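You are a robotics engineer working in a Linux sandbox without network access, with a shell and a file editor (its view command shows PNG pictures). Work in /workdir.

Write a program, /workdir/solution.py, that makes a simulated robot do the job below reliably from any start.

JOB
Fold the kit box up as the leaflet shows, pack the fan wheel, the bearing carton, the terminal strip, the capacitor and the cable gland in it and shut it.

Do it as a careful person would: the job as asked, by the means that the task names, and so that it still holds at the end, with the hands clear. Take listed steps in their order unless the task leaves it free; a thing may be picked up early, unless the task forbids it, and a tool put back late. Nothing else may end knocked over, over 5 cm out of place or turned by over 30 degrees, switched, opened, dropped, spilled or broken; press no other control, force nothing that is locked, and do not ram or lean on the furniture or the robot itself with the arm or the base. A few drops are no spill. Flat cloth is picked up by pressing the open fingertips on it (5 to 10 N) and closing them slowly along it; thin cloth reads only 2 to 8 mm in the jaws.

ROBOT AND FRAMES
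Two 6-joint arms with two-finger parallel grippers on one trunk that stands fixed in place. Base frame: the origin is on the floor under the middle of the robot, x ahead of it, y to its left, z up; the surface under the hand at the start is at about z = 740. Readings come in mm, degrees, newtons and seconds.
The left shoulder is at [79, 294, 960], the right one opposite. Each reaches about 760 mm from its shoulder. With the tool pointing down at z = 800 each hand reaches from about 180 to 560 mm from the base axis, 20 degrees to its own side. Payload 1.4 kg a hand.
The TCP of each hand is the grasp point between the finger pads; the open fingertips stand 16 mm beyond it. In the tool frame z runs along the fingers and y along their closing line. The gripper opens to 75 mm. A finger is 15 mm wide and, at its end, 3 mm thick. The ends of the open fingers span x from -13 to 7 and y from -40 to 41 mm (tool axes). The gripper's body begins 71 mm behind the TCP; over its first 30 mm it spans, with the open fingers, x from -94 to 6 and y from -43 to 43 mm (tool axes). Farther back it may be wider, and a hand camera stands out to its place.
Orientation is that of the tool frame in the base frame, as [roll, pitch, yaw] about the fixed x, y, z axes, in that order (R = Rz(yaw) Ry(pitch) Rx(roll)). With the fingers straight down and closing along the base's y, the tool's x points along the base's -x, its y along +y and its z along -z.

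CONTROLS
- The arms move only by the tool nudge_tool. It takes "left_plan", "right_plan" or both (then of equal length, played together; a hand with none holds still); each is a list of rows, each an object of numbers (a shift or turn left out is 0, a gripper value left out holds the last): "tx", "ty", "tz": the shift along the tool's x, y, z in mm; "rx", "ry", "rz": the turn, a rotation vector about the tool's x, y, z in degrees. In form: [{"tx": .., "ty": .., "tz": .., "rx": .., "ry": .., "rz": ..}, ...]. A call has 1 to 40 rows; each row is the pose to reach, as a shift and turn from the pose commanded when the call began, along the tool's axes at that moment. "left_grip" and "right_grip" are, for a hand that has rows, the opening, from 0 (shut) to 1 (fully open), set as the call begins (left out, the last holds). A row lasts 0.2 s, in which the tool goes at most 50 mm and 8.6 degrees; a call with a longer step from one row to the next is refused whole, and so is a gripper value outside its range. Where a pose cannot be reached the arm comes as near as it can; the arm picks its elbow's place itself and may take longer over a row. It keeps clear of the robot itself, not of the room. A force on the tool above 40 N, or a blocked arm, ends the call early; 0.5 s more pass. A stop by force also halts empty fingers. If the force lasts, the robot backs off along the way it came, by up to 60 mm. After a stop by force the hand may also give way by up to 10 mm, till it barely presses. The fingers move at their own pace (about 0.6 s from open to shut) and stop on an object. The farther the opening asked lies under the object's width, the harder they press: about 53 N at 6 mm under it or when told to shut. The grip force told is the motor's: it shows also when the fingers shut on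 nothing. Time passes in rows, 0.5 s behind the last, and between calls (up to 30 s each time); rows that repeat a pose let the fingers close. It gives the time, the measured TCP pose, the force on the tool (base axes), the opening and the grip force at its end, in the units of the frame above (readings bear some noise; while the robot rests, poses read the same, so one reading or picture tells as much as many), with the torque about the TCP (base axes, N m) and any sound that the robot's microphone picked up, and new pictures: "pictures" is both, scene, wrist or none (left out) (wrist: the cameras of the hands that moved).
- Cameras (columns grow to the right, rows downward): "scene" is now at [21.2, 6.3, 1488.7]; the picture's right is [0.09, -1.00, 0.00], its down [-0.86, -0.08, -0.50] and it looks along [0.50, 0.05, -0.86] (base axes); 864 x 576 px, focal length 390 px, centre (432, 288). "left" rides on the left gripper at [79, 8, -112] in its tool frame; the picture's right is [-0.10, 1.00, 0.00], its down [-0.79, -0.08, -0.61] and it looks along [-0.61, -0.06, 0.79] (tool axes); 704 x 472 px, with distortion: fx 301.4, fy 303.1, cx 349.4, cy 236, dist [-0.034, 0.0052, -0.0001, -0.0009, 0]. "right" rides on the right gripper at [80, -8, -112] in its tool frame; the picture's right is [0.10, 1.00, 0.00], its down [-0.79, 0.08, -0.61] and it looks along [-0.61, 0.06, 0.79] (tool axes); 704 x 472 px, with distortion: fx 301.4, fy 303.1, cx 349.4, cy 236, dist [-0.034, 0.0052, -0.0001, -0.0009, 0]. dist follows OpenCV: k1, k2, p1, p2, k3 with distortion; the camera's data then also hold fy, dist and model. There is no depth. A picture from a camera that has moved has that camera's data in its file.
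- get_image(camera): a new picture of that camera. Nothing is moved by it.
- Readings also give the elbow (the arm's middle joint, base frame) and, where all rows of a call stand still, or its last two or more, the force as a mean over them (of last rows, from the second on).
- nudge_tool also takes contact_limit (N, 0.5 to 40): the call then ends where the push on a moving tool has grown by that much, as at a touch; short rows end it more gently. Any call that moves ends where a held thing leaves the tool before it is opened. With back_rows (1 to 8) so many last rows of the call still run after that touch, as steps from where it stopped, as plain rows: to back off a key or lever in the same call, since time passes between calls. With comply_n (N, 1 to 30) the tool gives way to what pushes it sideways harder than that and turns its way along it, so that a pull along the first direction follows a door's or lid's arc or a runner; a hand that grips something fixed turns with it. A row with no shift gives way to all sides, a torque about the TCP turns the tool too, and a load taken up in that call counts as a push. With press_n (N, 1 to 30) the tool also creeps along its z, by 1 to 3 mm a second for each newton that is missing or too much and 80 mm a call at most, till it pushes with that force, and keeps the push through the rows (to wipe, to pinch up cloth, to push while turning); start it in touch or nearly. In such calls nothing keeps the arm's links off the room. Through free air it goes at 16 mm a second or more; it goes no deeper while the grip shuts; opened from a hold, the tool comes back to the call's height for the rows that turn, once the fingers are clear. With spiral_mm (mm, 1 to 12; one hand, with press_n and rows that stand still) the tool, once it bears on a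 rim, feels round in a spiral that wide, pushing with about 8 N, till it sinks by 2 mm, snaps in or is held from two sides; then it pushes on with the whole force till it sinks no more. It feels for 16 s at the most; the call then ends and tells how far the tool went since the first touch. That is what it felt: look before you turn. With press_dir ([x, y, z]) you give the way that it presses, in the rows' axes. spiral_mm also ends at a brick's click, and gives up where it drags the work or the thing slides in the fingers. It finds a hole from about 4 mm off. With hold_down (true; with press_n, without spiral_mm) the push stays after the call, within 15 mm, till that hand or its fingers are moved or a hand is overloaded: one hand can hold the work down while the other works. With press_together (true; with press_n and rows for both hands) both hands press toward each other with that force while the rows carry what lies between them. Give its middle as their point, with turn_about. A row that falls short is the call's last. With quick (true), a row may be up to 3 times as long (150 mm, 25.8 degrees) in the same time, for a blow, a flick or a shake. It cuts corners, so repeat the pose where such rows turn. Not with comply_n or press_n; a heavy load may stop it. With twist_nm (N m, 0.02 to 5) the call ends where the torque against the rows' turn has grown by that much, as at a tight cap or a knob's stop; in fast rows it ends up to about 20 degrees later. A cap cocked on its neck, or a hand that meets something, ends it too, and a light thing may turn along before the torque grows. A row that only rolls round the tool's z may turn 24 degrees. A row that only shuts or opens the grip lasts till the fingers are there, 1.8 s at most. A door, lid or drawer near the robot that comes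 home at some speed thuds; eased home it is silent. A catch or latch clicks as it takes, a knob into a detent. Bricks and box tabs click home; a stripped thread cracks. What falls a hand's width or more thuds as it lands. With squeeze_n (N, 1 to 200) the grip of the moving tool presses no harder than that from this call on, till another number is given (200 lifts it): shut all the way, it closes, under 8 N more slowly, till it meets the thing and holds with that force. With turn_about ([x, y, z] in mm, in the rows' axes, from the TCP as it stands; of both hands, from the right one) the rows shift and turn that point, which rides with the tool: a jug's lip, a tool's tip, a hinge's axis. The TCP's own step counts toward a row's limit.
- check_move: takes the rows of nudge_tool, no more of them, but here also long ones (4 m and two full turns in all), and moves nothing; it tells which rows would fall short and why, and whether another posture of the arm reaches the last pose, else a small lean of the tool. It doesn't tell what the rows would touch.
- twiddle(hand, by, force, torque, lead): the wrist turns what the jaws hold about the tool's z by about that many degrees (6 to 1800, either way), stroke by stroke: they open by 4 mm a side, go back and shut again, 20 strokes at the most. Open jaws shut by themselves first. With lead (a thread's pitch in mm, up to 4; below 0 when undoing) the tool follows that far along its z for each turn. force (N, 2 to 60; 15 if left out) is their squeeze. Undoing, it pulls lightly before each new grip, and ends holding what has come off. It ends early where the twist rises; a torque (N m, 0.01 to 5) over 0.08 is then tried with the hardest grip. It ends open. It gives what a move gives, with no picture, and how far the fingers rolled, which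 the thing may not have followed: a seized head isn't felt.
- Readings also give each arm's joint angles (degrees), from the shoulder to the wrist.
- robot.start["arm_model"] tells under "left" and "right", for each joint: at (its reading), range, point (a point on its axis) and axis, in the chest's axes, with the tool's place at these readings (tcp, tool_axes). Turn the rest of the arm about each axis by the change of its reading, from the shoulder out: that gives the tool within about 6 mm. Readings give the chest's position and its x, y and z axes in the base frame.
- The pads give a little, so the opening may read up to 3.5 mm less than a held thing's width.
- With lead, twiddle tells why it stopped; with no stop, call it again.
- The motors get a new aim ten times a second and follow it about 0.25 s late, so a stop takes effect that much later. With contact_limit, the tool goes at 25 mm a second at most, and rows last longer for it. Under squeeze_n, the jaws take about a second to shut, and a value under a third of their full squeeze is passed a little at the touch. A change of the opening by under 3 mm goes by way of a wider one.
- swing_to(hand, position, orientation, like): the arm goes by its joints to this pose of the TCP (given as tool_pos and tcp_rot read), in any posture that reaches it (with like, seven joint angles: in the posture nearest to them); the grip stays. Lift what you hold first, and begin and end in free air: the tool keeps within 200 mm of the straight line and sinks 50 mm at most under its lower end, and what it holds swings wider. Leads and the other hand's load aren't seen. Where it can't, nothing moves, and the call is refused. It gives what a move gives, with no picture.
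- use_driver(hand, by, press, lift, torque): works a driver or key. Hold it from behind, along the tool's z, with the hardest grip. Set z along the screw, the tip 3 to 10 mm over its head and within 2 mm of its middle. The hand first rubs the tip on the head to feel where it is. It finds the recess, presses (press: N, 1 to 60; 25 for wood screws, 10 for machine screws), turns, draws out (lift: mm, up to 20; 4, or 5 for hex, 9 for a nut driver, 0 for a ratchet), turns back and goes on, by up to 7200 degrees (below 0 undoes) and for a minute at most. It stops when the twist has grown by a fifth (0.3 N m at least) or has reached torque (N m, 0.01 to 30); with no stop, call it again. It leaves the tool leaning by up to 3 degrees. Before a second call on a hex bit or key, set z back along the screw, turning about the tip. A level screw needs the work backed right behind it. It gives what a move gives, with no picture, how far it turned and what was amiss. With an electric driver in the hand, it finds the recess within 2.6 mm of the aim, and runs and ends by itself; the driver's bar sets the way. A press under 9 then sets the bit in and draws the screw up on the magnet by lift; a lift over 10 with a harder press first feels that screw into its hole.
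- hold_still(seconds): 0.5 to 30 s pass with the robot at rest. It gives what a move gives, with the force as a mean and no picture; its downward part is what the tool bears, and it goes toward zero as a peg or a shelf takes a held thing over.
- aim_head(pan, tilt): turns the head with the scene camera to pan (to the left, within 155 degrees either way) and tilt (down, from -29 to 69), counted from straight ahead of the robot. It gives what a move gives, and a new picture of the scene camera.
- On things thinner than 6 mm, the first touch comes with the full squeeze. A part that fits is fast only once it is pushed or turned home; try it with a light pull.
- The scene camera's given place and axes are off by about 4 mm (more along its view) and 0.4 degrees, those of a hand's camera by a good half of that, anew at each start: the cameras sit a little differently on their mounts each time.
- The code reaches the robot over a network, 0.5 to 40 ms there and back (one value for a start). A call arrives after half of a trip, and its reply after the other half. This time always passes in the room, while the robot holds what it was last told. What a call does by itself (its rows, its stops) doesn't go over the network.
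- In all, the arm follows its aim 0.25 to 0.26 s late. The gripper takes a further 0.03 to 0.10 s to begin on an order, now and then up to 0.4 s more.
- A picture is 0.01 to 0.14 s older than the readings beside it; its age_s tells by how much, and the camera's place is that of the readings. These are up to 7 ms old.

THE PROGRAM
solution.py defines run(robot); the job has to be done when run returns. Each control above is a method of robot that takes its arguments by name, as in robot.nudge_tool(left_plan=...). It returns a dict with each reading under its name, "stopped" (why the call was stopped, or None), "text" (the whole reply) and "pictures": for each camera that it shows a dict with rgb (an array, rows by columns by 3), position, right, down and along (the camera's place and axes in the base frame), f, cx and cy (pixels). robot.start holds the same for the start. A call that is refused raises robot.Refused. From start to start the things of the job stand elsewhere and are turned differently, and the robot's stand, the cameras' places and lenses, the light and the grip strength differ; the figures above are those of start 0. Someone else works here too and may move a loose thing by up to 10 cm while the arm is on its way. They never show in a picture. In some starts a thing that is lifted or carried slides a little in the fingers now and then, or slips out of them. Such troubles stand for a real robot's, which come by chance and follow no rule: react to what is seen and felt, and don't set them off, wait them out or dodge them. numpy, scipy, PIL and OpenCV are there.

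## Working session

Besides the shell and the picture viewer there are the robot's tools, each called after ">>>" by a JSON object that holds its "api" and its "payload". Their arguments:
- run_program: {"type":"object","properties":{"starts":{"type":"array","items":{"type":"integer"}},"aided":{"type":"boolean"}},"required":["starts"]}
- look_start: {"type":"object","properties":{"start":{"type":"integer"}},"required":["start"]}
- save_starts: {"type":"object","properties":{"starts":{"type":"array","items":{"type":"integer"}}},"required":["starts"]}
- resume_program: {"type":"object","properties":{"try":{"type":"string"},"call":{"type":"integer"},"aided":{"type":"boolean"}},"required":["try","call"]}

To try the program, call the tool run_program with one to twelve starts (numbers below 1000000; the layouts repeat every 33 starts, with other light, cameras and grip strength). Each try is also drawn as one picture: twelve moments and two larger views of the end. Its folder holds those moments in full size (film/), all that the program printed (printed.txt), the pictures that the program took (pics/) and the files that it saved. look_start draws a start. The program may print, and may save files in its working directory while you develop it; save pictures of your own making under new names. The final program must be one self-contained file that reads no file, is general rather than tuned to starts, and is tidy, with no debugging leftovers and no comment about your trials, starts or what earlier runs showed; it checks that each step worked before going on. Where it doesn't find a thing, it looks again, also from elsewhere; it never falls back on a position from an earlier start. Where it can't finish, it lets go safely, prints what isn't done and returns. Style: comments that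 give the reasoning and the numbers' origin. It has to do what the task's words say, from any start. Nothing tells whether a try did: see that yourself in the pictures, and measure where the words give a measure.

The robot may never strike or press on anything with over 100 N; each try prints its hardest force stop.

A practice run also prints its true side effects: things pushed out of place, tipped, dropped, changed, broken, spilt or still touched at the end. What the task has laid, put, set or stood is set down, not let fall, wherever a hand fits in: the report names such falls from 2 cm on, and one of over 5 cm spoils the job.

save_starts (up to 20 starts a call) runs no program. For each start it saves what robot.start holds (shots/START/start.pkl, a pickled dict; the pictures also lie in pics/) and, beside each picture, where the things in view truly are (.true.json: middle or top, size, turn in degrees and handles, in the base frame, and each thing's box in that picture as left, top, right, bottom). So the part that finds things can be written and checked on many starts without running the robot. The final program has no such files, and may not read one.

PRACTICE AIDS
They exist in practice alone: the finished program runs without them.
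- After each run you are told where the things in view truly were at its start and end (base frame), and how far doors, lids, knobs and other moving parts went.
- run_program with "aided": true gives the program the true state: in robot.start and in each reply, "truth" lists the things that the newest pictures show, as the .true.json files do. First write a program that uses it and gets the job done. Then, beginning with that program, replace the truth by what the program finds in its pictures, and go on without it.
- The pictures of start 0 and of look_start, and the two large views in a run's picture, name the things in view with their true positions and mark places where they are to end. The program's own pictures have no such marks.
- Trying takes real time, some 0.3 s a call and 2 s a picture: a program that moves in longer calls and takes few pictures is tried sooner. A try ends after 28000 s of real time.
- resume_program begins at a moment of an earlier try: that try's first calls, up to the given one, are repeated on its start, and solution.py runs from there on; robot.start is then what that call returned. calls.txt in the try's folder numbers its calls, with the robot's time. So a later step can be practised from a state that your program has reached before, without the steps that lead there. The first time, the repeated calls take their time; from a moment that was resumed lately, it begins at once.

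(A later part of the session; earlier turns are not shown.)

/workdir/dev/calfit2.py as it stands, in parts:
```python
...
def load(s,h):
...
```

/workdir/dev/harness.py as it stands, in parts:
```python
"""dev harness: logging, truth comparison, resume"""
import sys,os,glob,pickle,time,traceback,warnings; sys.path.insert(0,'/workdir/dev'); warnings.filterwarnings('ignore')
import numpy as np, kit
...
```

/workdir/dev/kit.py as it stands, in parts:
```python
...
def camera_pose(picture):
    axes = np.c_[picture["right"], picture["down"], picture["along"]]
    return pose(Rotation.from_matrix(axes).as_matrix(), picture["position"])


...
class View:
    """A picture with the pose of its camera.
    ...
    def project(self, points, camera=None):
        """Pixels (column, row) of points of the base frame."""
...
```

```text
packing the cable gland: let go at 102; looking again
packing the cable gland: the cable gland is not in the fingers; looking again
moving the box: the right hand cannot reach; looking again
moving the box: the right hand cannot reach; looking again
moving the box: the right hand cannot reach; looking again
moving the box: the right hand cannot reach; looking again
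moving the box: the right hand cannot reach; looking again
packing the cable gland: moving the box did not work; looking again
moving the box: the right hand cannot reach; looking again
moving the box: the right hand cannot reach; looking again
moving the box: the right hand cannot reach; looking again
moving the box: the right hand cannot reach; looking again
moving the box: the right hand cannot reach; looking again
packing the cable gland: moving the box did not work; looking again
moving the box: the right hand cannot reach; looking again
moving the box: the right hand cannot reach; looking again
moving the box: the right hand cannot reach; looking again
moving the box: the right hand cannot reach; looking again
moving the box: the right hand cannot reach; looking again
packing the cable gland: moving the box did not work; looking again
moving the box: the right hand cannot reach; looking again
moving the box: the right hand cannot reach; looking again
moving the box: the right hand cannot reach; looking again
moving the box: the right hand cannot reach; looking again
moving the box: the right hand cannot reach; looking again
packing the cable gland: moving the box did not work; looking again
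FAILED pack the cable gland @402 call 460 Trouble('packing the cable gland did not work')
end (272,-20,89) fw=90 wt=80 iw=99 bw=39 l=20 f=51 ls=89 lfe=90 lbe=89 lw=85 rs=89 rfe=90 rbe=88 rw=89

start 100: the program ran to its end; ended at 841 s after 512 calls; force stops 0; side effects: kit terminals was dropped, not set down; terminal strip was let fall 6 cm into its place; cable gland was let fall 5 cm into its place; picture: runs/111_start100/film.png
truly, at the start (base frame, mm): kit box middle [454.0, -58.0, 741.0], turned -62.0 degrees; fan wheel middle [640.0, -358.0, 749.0], turned 173.0 degrees; kit box inside top [456.0, -57.0, 743.0], turned -62.0 degrees; bearing carton middle [328.0, 128.0, 748.0], turned -137.0 degrees; terminal strip middle [386.0, 213.0, 751.0], turned 110.0 degrees; capacitor middle [548.0, 252.0, 749.0], turned 87.0 degrees; cable gland middle [318.0, -344.0, 751.0], turned 95.0 degrees; kit box inner wall middle [331.0, -125.0, 741.0], turned to -0.0 degrees (shut 90.0, open 0.0); kit box wall top middle [353.0, -113.0, 741.0], turned to -0.0 degrees (shut 90.0, open 0.0); kit box front wall middle [376.0, -100.0, 741.0], turned to -0.0 degrees (shut 90.0, open 0.0); kit box right front ear middle [437.0, -220.0, 741.0], turned to -0.0 degrees (shut 90.0, open 0.0); kit box right side middle [518.0, -176.0, 741.0], turned to 0.0 degrees (shut 90.0, open 0.0); kit box left front ear middle [310.0, 16.0, 741.0], turned to -0.0 degrees (shut 90.0, open 0.0); kit box left side middle [391.0, 60.0, 741.0], turned to 0.0 degrees (shut 90.0, open 0.0); kit box back wall middle [533.0, -16.0, 741.0], turned to -0.0 degrees (shut 90.0, open 0.0); kit box right back ear middle [596.0, -134.0, 741.0], turned to 0.0 degrees (shut 90.0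, open 0.0)
truly, at the end (base frame, mm): kit box middle [303.0, -61.0, 741.0], turned -60.0 degrees; fan wheel middle [335.0, -123.0, 752.0], turned -71.0 degrees; kit box inside top [305.0, -60.0, 743.0], turned -60.0 degrees; bearing carton middle [296.0, -71.0, 751.0], turned -157.0 degrees; terminal strip middle [260.0, -5.0, 754.0], turned 124.0 degrees; capacitor middle [312.0, -4.0, 752.0], turned 132.0 degrees; cable gland middle [385.0, -126.0, 757.0], turned -149.0 degrees; kit box left lid wing middle [394.0, 117.0, 780.0], turned to 86.1 degrees (shut 90.0, open 0.0); kit box left back ear middle [317.0, 47.0, 764.0], turned to 83.5 degrees (shut 90.0, open 0.0); kit box left side middle [247.0, 35.0, 764.0], turned to 89.7 degrees (shut 90.0, open 0.0); kit box lid flap middle [505.0, 57.0, 799.0], turned to 60.1 degrees (shut 90.0, open 0.0); kit box right side middle [360.0, -158.0, 764.0], turned to 89.5 degrees (shut 90.0, open 0.0); kit box lid middle [451.0, 25.0, 763.0], turned to 10.9 degrees (shut 90.0, open 0.0); kit box back wall middle [380.0, -16.0, 744.0], turned to 5.6 degrees (shut 90.0, open 0.0); kit box wall top middle [248.0, -93.0, 787.0], turned to 84.0 degrees (shut 90.0, open 0.0); kit box front wall middle [246.0, -95.0, 764.0], turned to 89.4 degrees (shut 90.0, open 0.0)
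truly, parts that move: kit box inner wall turns from 90 (shut) to 0 (open) degrees: -0 at the start, -0 to 110.9 on the way, 95 at the end; kit box wall top turns from 90 (shut) to 0 (open) degrees: -0 at the start, -0 to 97.7 on the way, 84 at the end; kit box front wall turns from 90 (shut) to 0 (open) degrees: -0 at the start, -0.1 to 92.5 on the way, 89.4 at the end; kit box right front ear turns from 90 (shut) to 0 (open) degrees: -0 at the start, -25.8 to 141.8 on the way, 89.6 at the end; kit box right side turns from 90 (shut) to 0 (open) degrees: 0 at the start, 0 to 145.4 on the way, 89.5 at the end; kit box left front ear turns from 90 (shut) to 0 (open) degrees: -0 at the start, -30.2 to 145.1 on the way, 89.6 at the end; kit box left side turns from 90 (shut) to 0 (open) degrees: 0 at the start, 0 to 147.2 on the way, 89.7 at the end; kit box back wall turns from 90 (shut) to 0 (open) degrees: -0 at the start, -0.7 to 86.9 on the way, 5.6 at the end
setting the terminal strip aside: the terminal strip is not in the fingers; looking again
packing the terminal strip: let go at 70; looking again
packing the cable gland: let go at 102; looking again
packing the cable gland: the cable gland is not in the fingers; looking again
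packing the cable gland: the cable gland is not in the fingers; looking again
packing the cable gland: the cable gland is not in the fingers; looking again
packing the cable gland: the cable gland is not in the fingers; looking again
packing the cable gland: the cable gland is not in the fingers; looking again
packing the cable gland: the cable gland is not in the fingers; looking again
FAILED pack the cable gland @419 call 512 Trouble('packing the cable gland did not work')
end (306,-63,30) fw=90 wt=80 iw=99 l=18 f=60 ls=89 lfe=90 lbe=89 lw=87 rs=89 rfe=90 rbe=93 rw=89
```

```bash
cd /workdir; for s in 121 122 128 101 104 106 110 111 113 100; do echo "-- $s"; awk '/^== [0-9]+ pack the fan/{f=1} f' runs/111_start$s/log.txt | grep -E "PART" | sed 's/array//; s/  */ /g; s/PART //' | uniq | awk '{printf "%s |", $0} END {print ""}' | sed 's/cable gland/G/g; s/fan wheel/F/g; s/bearing carton/B/g; s/terminal strip/T/g; s/capacitor/C/g; s/ true / T/g' | cut -c1-1300; done
```

```text
-- 121
 F [ 103 -463] yaw0 T(([ 102, -465, 9]), -139.0) | F [ -1 -64] yaw0 T(([ -2, -65, 12]), -20.0) | B [133 291] yaw88 T(([127, 288, 8]), -92.0) | B [ 3 85] yaw8 T(([-3, 83, 11]), 180.0) | B [-12 -3] yaw0 T(([-17, -4, 11]), 173.0) | T [164 214] yaw98 T(([156, 211, 11]), -76.0) | T [-17 57] yaw90 T(([-24, 55, 14]), -88.0) | C [-99 181] yaw164 T(([-101, 178, 9]), -16.0) | C [32 47] yaw92 T(([27, 44, 12]), -91.0) | G [ 9 -441] yaw0 T(([ 7, -442, 11]), -87.0) | G [ 29 -91] yaw0 T(([ 24, -92, 14]), 32.0) | G [43 -9] yaw0 T(([ 38, -11, 14]), 1.0) | F [ 3 -62] yaw0 T(([ 2, -64, 12]), -20.0) | B [-12 -3] yaw86 T(([-17, -4, 11]), 173.0) | T [-17 57] yaw88 T(([-24, 55, 14]), -88.0) | C [31 47] yaw90 T(([27, 44, 12]), -91.0) | G [43 -9] yaw0 T(([ 38, -11, 14]), 1.0) |
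-- 122
 F [ 116 -366] yaw0 T(([ 117, -365, 9]), -131.0) | F [ 1 -65] yaw0 T(([ 2, -65, 12]), -42.0) | B [ 17 235] yaw80 T(([ 15, 234, 8]), 170.0) | B [-14 -4] yaw4 T(([-15, -4, 11]), 89.0) | T [106 278] yaw2 T(([100, 277, 11]), 178.0) | T [-18 57] yaw64 T(([-22, 58, 14]), 88.0) | C [159 184] yaw172 T(([153, 184, 9]), 174.0) | C [36 57] yaw90 T(([33, 58, 12]), 90.0) | G [ 39 -353] yaw0 T(([ 39, -351, 11]), 158.0) | G [ 128 -116] yaw0 T(([ 50, -74, 17]), 177.0) | G [ 130 -117] yaw0 T(([ 49, -78, 17]), -179.0) | G [ 127 -117] yaw0 T(([ 46, -82, 17]), -176.0) | G [ 127 -118] yaw0 T(([ 44, -85, 17]), -171.0) |
-- 128
 F [ 107 -411] yaw0 T(([ 113, -417, 9]), -55.0) | F [ 0 -61] yaw0 T(([ 3, -66, 12]), 63.0) | B [187 273] yaw14 T(([184, 266, 8]), -74.0) | B [-12 -5] yaw0 T(([-14, -11, 11]), 90.0) | T [ 74 233] yaw68 T(([ 71, 225, 11]), 74.0) | T [-16 54] yaw78 T(([-19, 48, 14]), -89.0) | C [ 99 322] yaw2 T(([100, 314, 9]), 3.0) | C [29 70] yaw90 T(([27, 63, 12]), -91.0) | G [ 116 -335] yaw0 T(([ 119, -340, 11]), -53.0) | G [ 129 -116] yaw0 T(([ 47, -101, 16]), 100.0) | G [ 128 -118] yaw0 T(([ 44, -87, 17]), 103.0) | G [ 127 -118] yaw0 T(([ 41, -94, 17]), 106.0) | G [ 126 -117] yaw0 T(([ 40, -102, 16]), 108.0) |
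-- 101
 F [ 234 -427] yaw0 T(([ 227, -429, 9]), -169.0) | F [ -1 -72] yaw0 T(([ -7, -73, 12]), -170.0) | B [-71 288] yaw88 T(([-78, 286, 8]), 178.0) | B [-67 344] yaw0 T(([-74, 341, 8]), 178.0) | B [-5 39] yaw88 T(([-14, 42, 11]), -2.0) | T [226 203] yaw48 T(([215, 200, 11]), -131.0) | T [-18 -3] yaw98 T(([-30, -3, 14]), 89.0) | C [ 10 236] yaw170 T(([ 2, 234, 9]), 169.0) | C [42 44] yaw92 T(([34, 48, 12]), 90.0) | G [ 123 -405] yaw0 T(([ 115, -405, 11]), 80.0) | G [-4 43] yaw0 T(([ 41, -99, 16]), -180.0) | F [ -1 -73] yaw0 T(([ -7, -73, 12]), -170.0) | B [-5 41] yaw0 T(([-14, 42, 11]), -2.0) | T [-18 -3] yaw98 T(([-30, -3, 14]), 89.0) | C [41 44] yaw92 T(([34, 48, 12]), 90.0) | G [-4 43] yaw0 T(([ 41, -99, 16]), -180.0) |
-- 104
 F [ 148 -342] yaw0 T(([ 152, -347, 9]), 27.0) | F [ 0 -63] yaw0 T(([ 2, -67, 12]), 117.0) | B [-16 273] yaw10 T(([-16, 266, 8]), 101.0) | B [-13 -3] yaw0 T(([-15, -7, 11]), 0.0) | T [221 235] yaw14 T(([215, 228, 11]), 14.0) | T [-18 61] yaw80 T(([-21, 56, 14]), -91.0) | C [178 325] yaw70 T(([174, 316, 9]), -107.0) | C [28 52] yaw92 T(([27, 46, 12]), -89.0) | G [ 0 -348] yaw0 T(([ 2, -351, 11]), 157.0) | G [ 37 -128] yaw0 T(([ 46, -136, 14]), 140.0) | G [ 37 -177] yaw0 T(([ 42, -180, 14]), 140.0) | G [45 -5] yaw0 T(([ 36, -11, 17]), -130.0) | F [ 0 -63] yaw0 T(([ 3, -67, 12]), 118.0) | B [-11 -8] yaw2 T(([-14, -7, 11]), 1.0) | T [-17 61] yaw88 T(([-21, 55, 14]), -91.0) | C [27 52] yaw94 T(([26, 46, 12]), -88.0) | G [45 -5] yaw0 T(([ 36, -11, 17]), -130.0) |
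-- 106
 F [ 169 -429] yaw0 T(([ 173, -424, 9]), 134.0) | F [ 0 -63] yaw0 T(([ 4, -58, 12]), -105.0) | B [ 47 238] yaw82 T(([ 48, 241, 8]), 172.0) | B [-14 -5] yaw0 T(([-13, 1, 11]), 90.0) | T [142 220] yaw110 T(([139, 222, 11]), -70.0) | T [-19 53] yaw80 T(([-19, 57, 14]), -90.0) | C [-19 308] yaw4 T(([-15, 312, 9]), 4.0) | C [27 82] yaw92 T(([27, 87, 12]), -90.0) | C [31 52] yaw92 T(([31, 56, 12]), -91.0) | G [ 16 -352] yaw0 T(([ 17, -345, 11]), -95.0) | G [ 126 -116] yaw0 T(([ 44, -84, 17]), 110.0) | G [ 124 -117] yaw0 T(([ 45, -85, 17]), 108.0) | G [ 125 -116] yaw0 T(([ 43, -86, 17]), 112.0) | G [ 125 -117] yaw0 T(([ 42, -84, 16]), 113.0) | G [ 138 -110] yaw0 T(([ 53, -11, 17]), 88.0) | G [ 135 -111] yaw0 T(([50, -9, 17]), 88.0) | G [ 136 -111] yaw0 T(([51, -9, 17]), 88.0) |
-- 110
 F [ 65 -500] yaw0 T(([ 62, -502, 9]), -90.0) | F [ 43 -367] yaw0 T(([ 39, -370, 9]), -27.0) | F [ 0 -63] yaw0 T(([ -6, -64, 12]), 63.0) | B [131 309] yaw2 T(([122, 305, 8]), -178.0) | B [-14 -5] yaw0 T(([-22, -7, 11]), 90.0) | T [ 64 231] yaw172 T(([ 56, 228, 11]), 170.0) | T [ 36 173] yaw70 T(([ 28, 170, 11]), 74.0) | T [-18 52] yaw80 T(([-27, 49, 14]), 89.0) | C [159 217] yaw34 T(([148, 212, 9]), -146.0) | C [ 42 232] yaw108 T(([ 33, 230, 9]), 109.0) | C [33 50] yaw90 T(([24, 48, 12]), 91.0) | G [ 153 -337] yaw0 T(([ 147, -338, 11]), 80.0) | G [ 39 -104] yaw0 T(([ 29, -101, 17]), 179.0) | G [ 91 -135] yaw0 T(([ 31, -95, 16]), -91.0) | G [ 90 -135] yaw0 T(([ 31, -96, 16]), -91.0) | G [ 91 -135] yaw0 T(([ 31, -96, 16]), -91.0) | G [ 91 -136] yaw0 T(([ 31, -96, 16]), -91.0) |
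-- 111
 F [ 143 -342] yaw0 T(([ 135, -348, 9]), 166.0) | F [ 0 -65] yaw0 T(([ -6, -68, 12]), -104.0) | B [ 28 443] yaw40 T(([ 21, 436, 8]), -48.0) | B [-14 -3] yaw0 T(([-23, -6, 11]), -178.0) | T [215 397] yaw54 T(([203, 386, 11]), -131.0) | T [ 54 276] yaw110 T(([ 43, 268, 11]), 109.0) | T [ 0 177] yaw74 T(([ -7, 171, 11]), 76.0) | T [-16 50] yaw82 T(([-29, 47, 14]), 90.0) | C [ -7 343] yaw152 T(([-16, 338, 9]), 151.0) | C [30 52] yaw88 T(([22, 48, 12]), 90.0) | G [ 49 -346] yaw0 T(([ 39, -350, 11]), -108.0) | G [ 126 -117] yaw0 T(([ 42, -103, 16]), -179.0) | G [ 126 -117] yaw0 T(([ 41, -102, 17]), -176.0) | G [ 123 -118] yaw0 T(([ 38, -99, 17]), -174.0) | G [152 571] yaw0 T(([ 38, -102, 17]), -170.0) | G [150 572] yaw0 T(([ 38, -101, 17]), -170.0) | G [209 561] yaw0 T(([ 38, -101, 17]), -170.0) | G [152 571] yaw0 T(([ 38, -102, 17]), -170.0) |
-- 113
 F [ 97 -355] yaw0 T(([ 92, -363, 9]), 162.0) | F [ -1 -61] yaw0 T(([ -6, -68, 12]), -108.0) | B [ 12 232] yaw78 T(([ 6, 223, 8]), 169.0) | B [-15 -5] yaw88 T(([-22, -11, 11]), 91.0) | T [ 52 323] yaw98 T(([ 43, 313, 11]), -85.0) | T [-18 52] yaw82 T(([-27, 44, 14]), -91.0) | C [122 257] yaw8 T(([111, 247, 9]), -174.0) | C [26 51] yaw92 T(([18, 43, 12]), -89.0) | G [ 180 -379] yaw0 T(([ 172, -385, 11]), -154.0) | G [ 126 -117] yaw0 T(([ 42, -103, 16]), 2.0) | G [ 38 -104] yaw0 T(([ 30, -104, 16]), 4.0) | G [ 96 -136] yaw0 T(([ 28, -94, 17]), 88.0) |
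-- 100
 F [ 146 -356] yaw0 T(([ 144, -353, 9]), 166.0) | F [ -3 -63] yaw0 T(([ -3, -60, 12]), -104.0) | B [-21 228] yaw78 T(([-22, 230, 8]), -103.0) | B [-12 -6] yaw88 T(([-14, -2, 11]), 179.0) | T [116 219] yaw172 T(([116, 220, 11]), 169.0) | T [-10 73] yaw78 T(([-14, 75, 14]), 87.0) | C [208 241] yaw88 T(([207, 244, 9]), 87.0) | C [42 52] yaw88 T(([39, 57, 12]), 90.0) | G [ -13 -359] yaw0 T(([ -17, -354, 11]), 95.0) | G [ 130 -116] yaw0 T(([ 47, -93, 16]), 1.0) | G [ 128 -117] yaw0 T(([ 45, -95, 17]), -176.0) | G [ 127 -117] yaw0 T(([ 44, -93, 17]), -173.0) | G [ 124 -118] yaw0 T(([ 43, -94, 17]), -172.0) | G [ 132 -113] yaw0 T(([ 40, -95, 17]), -177.0) | G [ 135 -113] yaw0 T(([ 45, -95, 16]), 180.0) | G [ 114 -135] yaw0 T(([ 36, -94, 17]), -149.0) |
```

```bash
cd /workdir; cat dev/v.py; cat src/c_view.py | sed -n 1,110p; for s in 122 128 101 106 110 111 113 100; do grep -B2 "PART cable gland" runs/111_start$s/log.txt | grep -E "^[0-9]+ " | awk '$1>400{printf "%s ",$1}'; echo " <- $s"; done
```

```text
#!/usr/bin/env python3
"""v.py RUN spec...   spec = NNNc (c in s,l,r) or a-b:c ; montage to pics/a.png"""
import sys,glob,cv2,numpy as np,os
run=sorted(glob.glob(f'/workdir/runs/{sys.argv[1]}*'))[0]
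N={'s':'scene','l':'left','r':'right'}; fs=[]; W=int(os.environ.get('W',470)); C=int(os.environ.get('C',3))
for a in sys.argv[2:]:
    if '-' in a:
        lo,hi=map(int,a[:-1].split('-')); fs+=[f for i in range(lo,hi+1) for f in glob.glob(f'{run}/p{i:03d}_{N[a[-1]]}.pkl')]
    else: fs+=glob.glob(f'{run}/p{int(a[:-1]):03d}_{N[a[-1]]}.pkl')
ims=[]
for f in fs:
    im=__import__('pickle').load(open(f,'rb'))['rgb'][:,:,::-1].copy()
    if 'scene' in f:
        x0,y0,w=map(int,os.environ.get('CROP','260,130,345').split(',')); im=im[y0:y0+w*2//3,x0:x0+w]
    else: im=im[::-1,::-1]
    im=cv2.resize(im,(W,W*2//3),interpolation=cv2.INTER_CUBIC if im.shape[1]<W else cv2.INTER_AREA); im=(255*(im/255)**.8).astype('uint8')
    cv2.putText(im,os.path.basename(f)[1:6],(4,18),0,.6,(0,0,255),2); ims.append(im)
while len(ims)%C and len(ims)>C: ims.append(ims[0]*0)
cv2.imwrite('/workdir/pics/a.png',np.vstack([np.hstack(ims[i:i+C]) for i in range(0,len(ims),C)]))
# ---------------------------------------------------------------------------------- pictures

MAP_CELL = 2.0                              # mm to a cell of the table's map
MAP_X, MAP_Y = np.meshgrid(np.arange(60, 900, MAP_CELL), np.arange(-700, 700, MAP_CELL),
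                           indexing="ij")
MAP_ORIGIN = np.array([MAP_X[0, 0], MAP_Y[0, 0]])


def camera_pose(picture):
    axes = np.c_[picture["right"], picture["down"], picture["along"]]
    return pose(Rotation.from_matrix(axes).as_matrix(), picture["position"])


def cell_of(xy):
    """Row and column in the table's map."""
    return (np.asarray(xy)[..., :2] - MAP_ORIGIN) / MAP_CELL


def map_distance(place):
    return np.hypot(MAP_X - place[0], MAP_Y - place[1])


def paint(polygons, shape=MAP_X.shape):
    """Mask of polygons whose corners are given as (row, column)."""
    mask = np.zeros(shape, "uint8")
    for polygon in polygons:
        hull = cv2.convexHull(np.round(polygon[:, ::-1] * 16).astype("int32"))
        cv2.fillConvexPoly(mask, hull, 1, shift=4)
    return mask


def grown(mask, cells):
    """The mask widened by so many cells, or narrowed for a number below 0."""
    size = 2 * int(abs(cells)) + 1
    disc = cv2.getStructuringElement(cv2.MORPH_ELLIPSE, (size, size))
    return (cv2.dilate if cells > 0 else cv2.erode)(mask.astype("uint8"), disc) > 0


class View:
    """A picture with the pose of its camera.

    Colours are kept as logarithms and counted from the table's own colour, which takes out the
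    camera's brightness and cast: `light` is the brightness, `warm` is red over blue (about 0.5
    on card, in light or shade).
    """

    def __init__(self, picture, camera):
        self.picture, self.camera = picture, camera
        smooth = cv2.GaussianBlur(picture["rgb"].astype("float32"), (0, 0), 0.6)
        colour = np.log(smooth + 6)
        self.colour = colour - self.table_colour(colour)
        self.light = self.colour.mean(2)
        self.warm = self.colour[..., 0] - self.colour[..., 2]
        self.black = grown(grown((self.light < -0.55) & (self.warm < 0.3), -1), 2)

    def table_colour(self, colour):
        """The commonest colour on the work area among those that are neither dark nor brown."""
        seen = self.mapped(colour)[(abs(MAP_X - 480) < 230) & (abs(MAP_Y) < 500)][::7]
        seen = seen[np.isfinite(seen[:, 0])]
        if len(seen) < 200:
            seen = colour[::5, ::5].reshape(-1, 3)
        seen = seen[seen.mean(1) > np.percentile(seen.mean(1), 75) - 0.5]
        warm = seen[:, 0] - seen[:, 2]
        return np.median(seen[warm < np.percentile(warm, 10) + 0.2], 0)

    def project(self, points, camera=None):
        """Pixels (column, row) of points of the base frame."""
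        local = apply(inverse(self.camera if camera is None else camera), points)
        x, y = np.moveaxis(local[..., :2] / np.maximum(local[..., 2:], 1e-3), -1, 0)
        if "dist" in self.picture:
            k1, k2, p1, p2, _ = self.picture["dist"]
            r2 = np.minimum(x * x + y * y, 4)
            radial = 1 + k1 * r2 + k2 * r2 * r2
            x, y = (x * radial + 2 * p1 * x * y + p2 * (r2 + 2 * x * x),
                    y * radial + p1 * (r2 + 2 * y * y) + 2 * p2 * x * y)
        lens = self.picture
        return np.stack([lens["f"] * x + lens["cx"] - 0.5,
                         lens.get("fy", lens["f"]) * y + lens["cy"] - 0.5], -1)

    def mapped(self, image, height=0):
        """An image laid on the table's map, or on a plane above it; NaN outside the picture."""
        points = np.stack([MAP_X, MAP_Y, np.full(MAP_X.shape, TABLE_Z + height)], -1)
        pixels = np.clip(self.project(points), -99, 9999).astype("float32")
        return cv2.remap(image.astype("float32"), pixels, None, cv2.INTER_LINEAR,
                         borderValue=(np.nan,) * 4)

    def shadow(self, points, height=0):
        """The map's cells that points in the air hide from the camera."""
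        eye = self.camera[:3, 3]
        stretch = (eye[2] - TABLE_Z - height) / (eye[2] - points[:, 2:])
        return cell_of(eye + (points - eye) * stretch)

    def sample(self, image, pixels, outside=np.nan):
        return map_coordinates(image, [pixels[..., 1], pixels[..., 0]], order=1, cval=outside)


def hit_distances(frames, eye, targets):
    """Share of the way from the eye to each target at which each panel is met (inf: missed)."""
    shares = np.full((len(frames), len(targets)), np.inf)
    for i, (frame, panel) in enumerate(zip(frames, PANELS.values())):
        start, rays = apply(inverse(frame), eye), (targets - eye) @ frame[:3, :3]
        share = (CARD / 2 - start[2]) / (rays[:, 2] + 1e-9)
        points = start[:2] + share[:, None] * rays[:, :2]
        inside = (points @ panel.normals.T <= panel.reach).all(1) & (share > 0)
        shares[i, inside] = share[inside]
    return shares


class Edges:
    """The marks of a box that a camera should see, and the step of colour expected at each."""
443 453 463 473  <- 122
421 431 441 451  <- 128
407 413  <- 101
438 448 458 468 495 522 538  <- 106
435 447 453 459 465 471 477  <- 110
431 441 451 463 464 476 477 492 493 505 506  <- 111
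414 424 436 442 448 454 460  <- 113
431 441 451 461 489 499 511 512  <- 100
```

```bash
cd /workdir; cat > dev/x.py <<'E'
"""x.py RUN:call ... : crops round the box, gland's true place marked small"""
import sys,pickle,cv2,os,numpy as np; sys.path.insert(0,'/workdir/dev')
from kit import *
ims=[]; W=int(os.environ.get('W',480)); C=int(os.environ.get('C',3))
for a in sys.argv[1:]:
    r,n=a.split(':'); p=pickle.load(open(f'/workdir/runs/{r}/p{int(n):03d}_scene.pkl','rb')); v=View(p,camera_pose(p)@p['err']); b=p['box']
    c=v.project(np.array([b['x']+40,b['y']-20,760.])).astype(int); im=p['rgb'][c[1]-55:c[1]+55,c[0]-82:c[0]+83,::-1]
    im=cv2.resize(im,(W,W*2//3),interpolation=cv2.INTER_CUBIC); im=(255*(im/255)**.8).astype('uint8'); cv2.putText(im,a[9:],(4,18),0,.6,(0,0,255),2); ims.append(im)
while len(ims)%C and len(ims)>C: ims.append(ims[0]*0)
cv2.imwrite('/workdir/pics/a.png',np.vstack([np.hstack(ims[i:i+C]) for i in range(0,len(ims),C)]))
E
python dev/x.py 111_start122:443 111_start128:421 111_start101:407 111_start106:438 111_start110:435 111_start111:431 111_start113:414 111_start100:431 111_start106:495
```

```text
(no output)
```

View /workdir/pics/a.png

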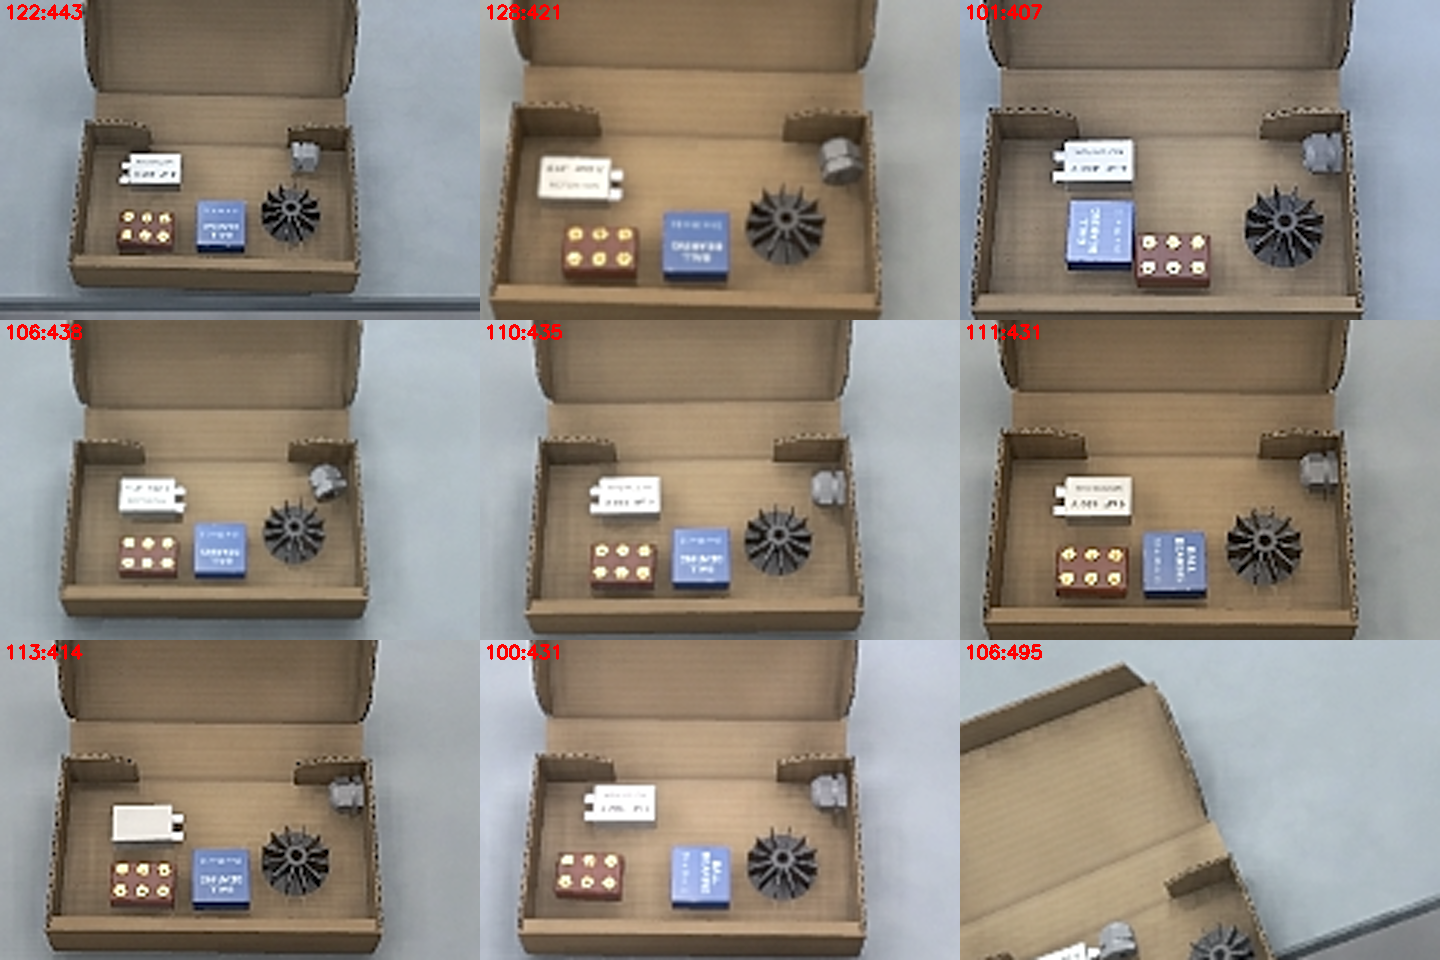

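```bash
cd /workdir; ls -d runs/10[5-8]*; for d in runs/106* ; do ls $d | head -5; cat $d/printed.txt | head; done; s=$(ls -d runs/106* | head -1 | sed 's/.*start//'); ls -d runs/*_start$s; cat runs/104_start$s/printed.txt; awk '/^== [0-9]+ pack the cable/{f=1} /check the packing/{f=0} f' runs/104_start$s/log.txt | cut -c1-210
```

```text
runs/105_start56
runs/106_start56
runs/107_start56
runs/108_start56
calls.txt
film.png
job489.pkl
log.txt
p490_scene.pkl
shutting the lid: the lid does not come down; looking again
shutting the lid: the lid does not come down; looking again
shutting the lid: the lid does not come down; looking again
shutting the lid: the lid does not come down; looking again
shutting the lid: the lid does not come down; looking again
FAILED shut the lid @490 call 600 Trouble('shutting the lid did not work')
end (395,-58,-90) fw=90 wt=80 iw=99 bw=48 l=35 f=56 ls=89 lfe=90 lbe=84 lw=93 rs=89 rfe=90 rbe=86 rw=80
runs/103_start56
runs/104_start56
runs/105_start56
runs/106_start56
runs/107_start56
runs/108_start56
packing the bearing carton: stopped in row 16 (left hand): the held thing left the tool; the commanded pose is now the measured one; looking again
packing the cable gland: stopped in row 26 (right hand): the held thing left the tool; the commanded pose is now the measured one; looking again
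packing the cable gland: the cable gland is not in the fingers; looking again
shutting the lid: the lid does not come down; looking again
shutting the lid: the lid does not come down; looking again
shutting the lid: the lid does not come down; looking again
shutting the lid: the lid does not come down; looking again
shutting the lid: the lid does not come down; looking again
FAILED shut the lid @489 call 589 Trouble('shutting the lid did not work')
end (379,-35,-91) fw=90 wt=80 iw=99 bw=49 l=34 f=57 ls=89 lfe=90 lbe=86 lw=92 rs=89 rfe=90 rbe=87 rw=80
== 436 pack the cable gland
437 swing take:1930
438 check
439 nudge take:1936 |r aim[405 -340 790] got[407.3 -338.1 792.4] rot[0 0 0] F[0 0 0] jaw54.8
440 nudge take:1938 |r aim[405 -340 745] got[406.9 -338.2 747.2] rot[0 0 0] F[0 -1 -1] jaw54.8
441 nudge take:1939 |r aim[405 -340 745] got[406. -338.4 745.5] rot[0 0 0] F[0 0 0] jaw25.3
442 nudge set_down:1949 |r aim[401 2 805] got[396.6 -28.9 804.7] rot[0 0 0] F[-1 -1 0] jaw0.0 STOP stopped in row 26 (right hand): the held thing left the tool; the commanded pose is now the measured one
443 swing let_go:1782
444 nudge let_go:1786 |r aim[397 -29 805] got[395.9 -29.2 804.9] rot[0 0 0] F[0 1 0] jaw28.0
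445 nudge let_go:1791 |r aim[397 -29 905] got[397.2 -30.1 901.4] rot[0 0 0] F[-2 -3 0] jaw28.0
446 swing observe:1737
447 get_i
  OBS (363,10,-0) fw=90 wt=80 iw=99 bw=27 l=37 f=58 ls=89 lfe=90 lbe=92 lw=88 rs=89 rfe=90 rbe=90 rw=88 ag0.88  ERR x-3 y-2 h-0
448 swing take:1930
449 check
450 nudge take:1936 |r aim[396 -122 790] got[397.1 -119.7 792.3] rot[0 0 0] F[-1 1 0] jaw37.1
451 nudge take:1938 |r aim[396 -122 745] got[397.4 -116.6 783.8] rot[2 0 0] F[3 5 -19] jaw36.6
452 nudge take:1939 |r aim[396 -122 745] got[413.5 -107. 783.3] rot[5 -3 0] F[1 2 -15] jaw0.0
453 swing let_go:1782
454 nudge let_go:1786 |r aim[414 -107 783] got[413.6 -106.6 785.3] rot[0 0 0] F[0 0 0] jaw28.2
455 nudge let_go:1791 |r aim[411 -111 883] got[409.3 -110.4 880. ] rot[0 1 0] F[1 1 1] jaw28.2
456 swing observe:1737
457 get_i
  OBS (365,13,1) fw=90 wt=80 iw=99 bw=26 l=39 f=55 ls=89 lfe=90 lbe=92 lw=88 rs=89 rfe=90 rbe=90 rw=88 ag0.85  ERR x-3 y-1 h-0
458 swing take:1930
459 check
460 nudge take:1936 |r aim[396 -122 790] got[396.9 -120.5 792.8] rot[0 0 0] F[0 0 0] jaw39.8
461 nudge take:1938 |r aim[396 -122 745] got[396.8 -119.9 748. ] rot[0 0 0] F[0 -1 -1] jaw39.8
462 nudge take:1939 |r aim[396 -122 745] got[397.1 -121. 746.4] rot[0 0 0] F[-1 0 0] jaw25.5
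463 nudge set_down:1949 |r aim[399 5 805] got[400.4 4.1 807.6] rot[0 0 0] F[1 2 0] jaw25.5
464 nudge set_down:1950 |r aim[399 5 758] got[400.8 5.8 761.7] rot[0 0 0] F[0 0 0] jaw25.5
465 nudge set_down:1951 |r aim[399 5 747] got[400.3 5.2 749.5] rot[0 0 0] F[2 2 -4] jaw25.5
466 nudge set_down:1956 |r aim[400 5 749] got[400.3 4.7 749.3] rot[0 0 0] F[-1 0 0] jaw34.2
467 nudge set_down:1957 |r aim[400 5 889] got[400. 4.8 883.8] rot[0 1 0] F[1 1 1] jaw34.2
468 swing observe:1737
469 get_i
  OBS (365,13,1) fw=90 wt=80 iw=99 bw=26 l=39 f=55 ls=89 lfe=90 lbe=92 lw=89 rs=89 rfe=90 rbe=90 rw=88 ag0.85  ERR x-3 y-2 h-0
   took 33 calls 75s cpu 6s
```

```bash
cd /workdir; grep -h "held thing left" runs/0[89]*/log.txt runs/1*/log.txt | grep -E "set_down|sd:" | sed 's/ rot.*jaw/ jaw/; s/STOP stopped//; s/the held.*//; s/aim\[[^]]*\]//' | cut -c1-110 | head -70
```

```text
63 nudge set_down:1868 |l  got[383.7 180.5 776.5] jaw0.0  in row 10 (left hand): 
342 nudge set_down:1868 |r  got[361.5 -201.6 777.8] jaw18.3  in row 29 (right hand): 
353 nudge set_down:1890 |r  got[357.4 -158.5 795. ] jaw17.6  in row 21 (right hand): 
63 nudge set_down:1890 |l  got[321. 310.1 778.9] jaw0.0  in row 16 (left hand): 
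401 nudge set_down:1899 |l  got[353. 170.4 799.6] jaw0.2  in row 16 (left hand): 
389 nudge set_down:1899 |l  got[357.7 178.9 782.6] jaw4.2  in row 17 (left hand): 
373 nudge set_down:1899 |l  got[361.8 188.3 776.6] jaw0.0  in row 18 (left hand): 
381 nudge set_down:1899 |l  got[441. 282.4 776.9] jaw8.9  in row 16 (left hand): 
404 nudge set_down:1899 |l  got[389.9 300. 777.1] jaw0.0  in row 17 (left hand): 
361 nudge set_down:1899 |l  got[339.5 206. 777.6] jaw9.2  in row 9 (left hand): 
351 nudge set_down:1908 |r  got[347.8 -78.5 802.9] jaw14.6  in row 23 (right hand): 
385 nudge set_down:1909 |r  got[378.8 3.4 779.3] jaw0.0  in row 3 (right hand): 
414 nudge set_down:1908 |l  got[390.5 242.2 776.2] jaw9.4  in row 8 (left hand): 
392 nudge set_down:1949 |l  got[378.2 241.7 776.3] jaw10.0  in row 16 (left hand): 
442 nudge set_down:1949 |r  got[396.6 -28.9 804.7] jaw0.0  in row 26 (right hand): 
74 nudge set_down:1949 |l  got[367.1 239.3 777.5] jaw10.6  in row 8 (left hand): 
75 nudge set_down:1949 |l  got[557.3 299.7 778.4] jaw0.0  in row 8 (left hand): 
63 nudge set_down:1949 |l  got[305. 229.2 777.5] jaw10.5  in row 10 (left hand): 
348 nudge set_down:1979 |r  got[365.6 -290. 779.5] jaw17.7  in row 16 (right hand): 
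383 nudge sd:95 |l  got[342.7 160.4 800.3] jaw0.5  in row 22 (left hand): 
406 nudge set_down:1979 |l  got[349.1 219.6 778.2] jaw0.0  in row 21 (left hand): 
379 nudge sd:95 |l  got[353.2 234. 777.2] jaw0.0  in row 24 (left hand): 
390 nudge set_down:1979 |l  got[346.3 146.2 804.4] jaw0.0  in row 14 (left hand): 
```

```bash
cd /workdir; ls -t dev | head -30; grep -l "kit_parts\|\.find(" dev/*.py; cat src/b_box.py | sed -n 55,118p
```

```text
x.py
__pycache__
kit.py
harness.py
w.py
margins.py
edge.py
full.py
lint.py
rl.py
t.sh
wt.py
probe.py
dry.py
ob.py
ed.py
sv.py
fg.py
fp.py
pc.py
k.sh
v.py
l.sh
sp.py
hp.py
st.py
go.sh
t.py
tp.py
calfit2.py
dev/fg.py
dev/fp.py
dev/hp.py
dev/kit.py
dev/pc.py
dev/sp.py
dev/t.py
dev/tp.py
        "lid": Panel("back wall", across(111.7, 107), [], across(234.6, 107)),
        "flap": Panel("lid", across(234.6, 102.5),
                      ends((234.6, 102.5), (271.3, 90.4), (271.3, 0))),
    }
    for hand, s in SIDE.items():
        side = hand + " side"
        panels[side] = Panel("floor", [(-63.2, s * SIDEWAYS), (63.2, s * SIDEWAYS)],
                             [[(-63.2, s * 156.5), (63.2, s * 156.5)]])
        for name, root, corner, end in ((" front ear", -63.2, -104, -123.5),
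                                        (" back ear", 63.2, 97, 115)):
            cut = [(root, s * 115), (end, s * 115), (end, s * 145), (corner, s * 155),
                   (root, s * 155)]
            panels[hand + name] = Panel(side, [cut[0], cut[-1]], [cut])
        cut = [(u, s * v) for u, v in ((117, 107), (121, 120), (135, 133), (157, 145), (214, 145),
                                       (227.3, 107))]
        panels[hand + " wing"] = Panel("lid", [cut[0], cut[-1]], [cut])
    return panels


PANELS = blank_panels()
CREASES = list(PANELS)[1:]
MARKS = np.array([mark for panel in PANELS.values() for mark in panel.marks])
OWNER = np.array([i for i, panel in enumerate(PANELS.values()) for _ in panel.marks])


class Box:
    """Where the box stands (x, y, heading of u) and how far each crease is folded."""

    KEYS = ["x", "y", "heading"] + CREASES

    def __init__(self, values=None):
        self.values = {**dict.fromkeys(self.KEYS, 0.0), **(values or {})}

    def __getitem__(self, key):
        return self.values[key]

    def but(self, changes):
        return Box({**self.values, **changes})

    def at(self, x, y, heading):
        return self.but({"x": x, "y": y, "heading": heading})

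    @property
    def frame(self):
        return on_table(self["x"], self["y"], self["heading"])

    def panel_frames(self):
        """For each panel, what takes it from the flat blank to its place in the base frame."""
        frames = {"floor": self.frame}
        for name in CREASES:
            panel = PANELS[name]
            frames[name] = frames[panel.parent] @ about(panel.pivot, panel.axis * self[name])
        return np.array(list(frames.values()))

    def outlines(self):
        return [apply(frame, np.c_[panel.outline, np.full(len(panel.outline), CARD / 2)])
                for frame, panel in zip(self.panel_frames(), PANELS.values())]

    def skin(self):
        """Points all over the card, for keeping the hands off it."""
        return np.concatenate([apply(frame, panel.skin)
                               for frame, panel in zip(self.panel_frames(), PANELS.values())])
```

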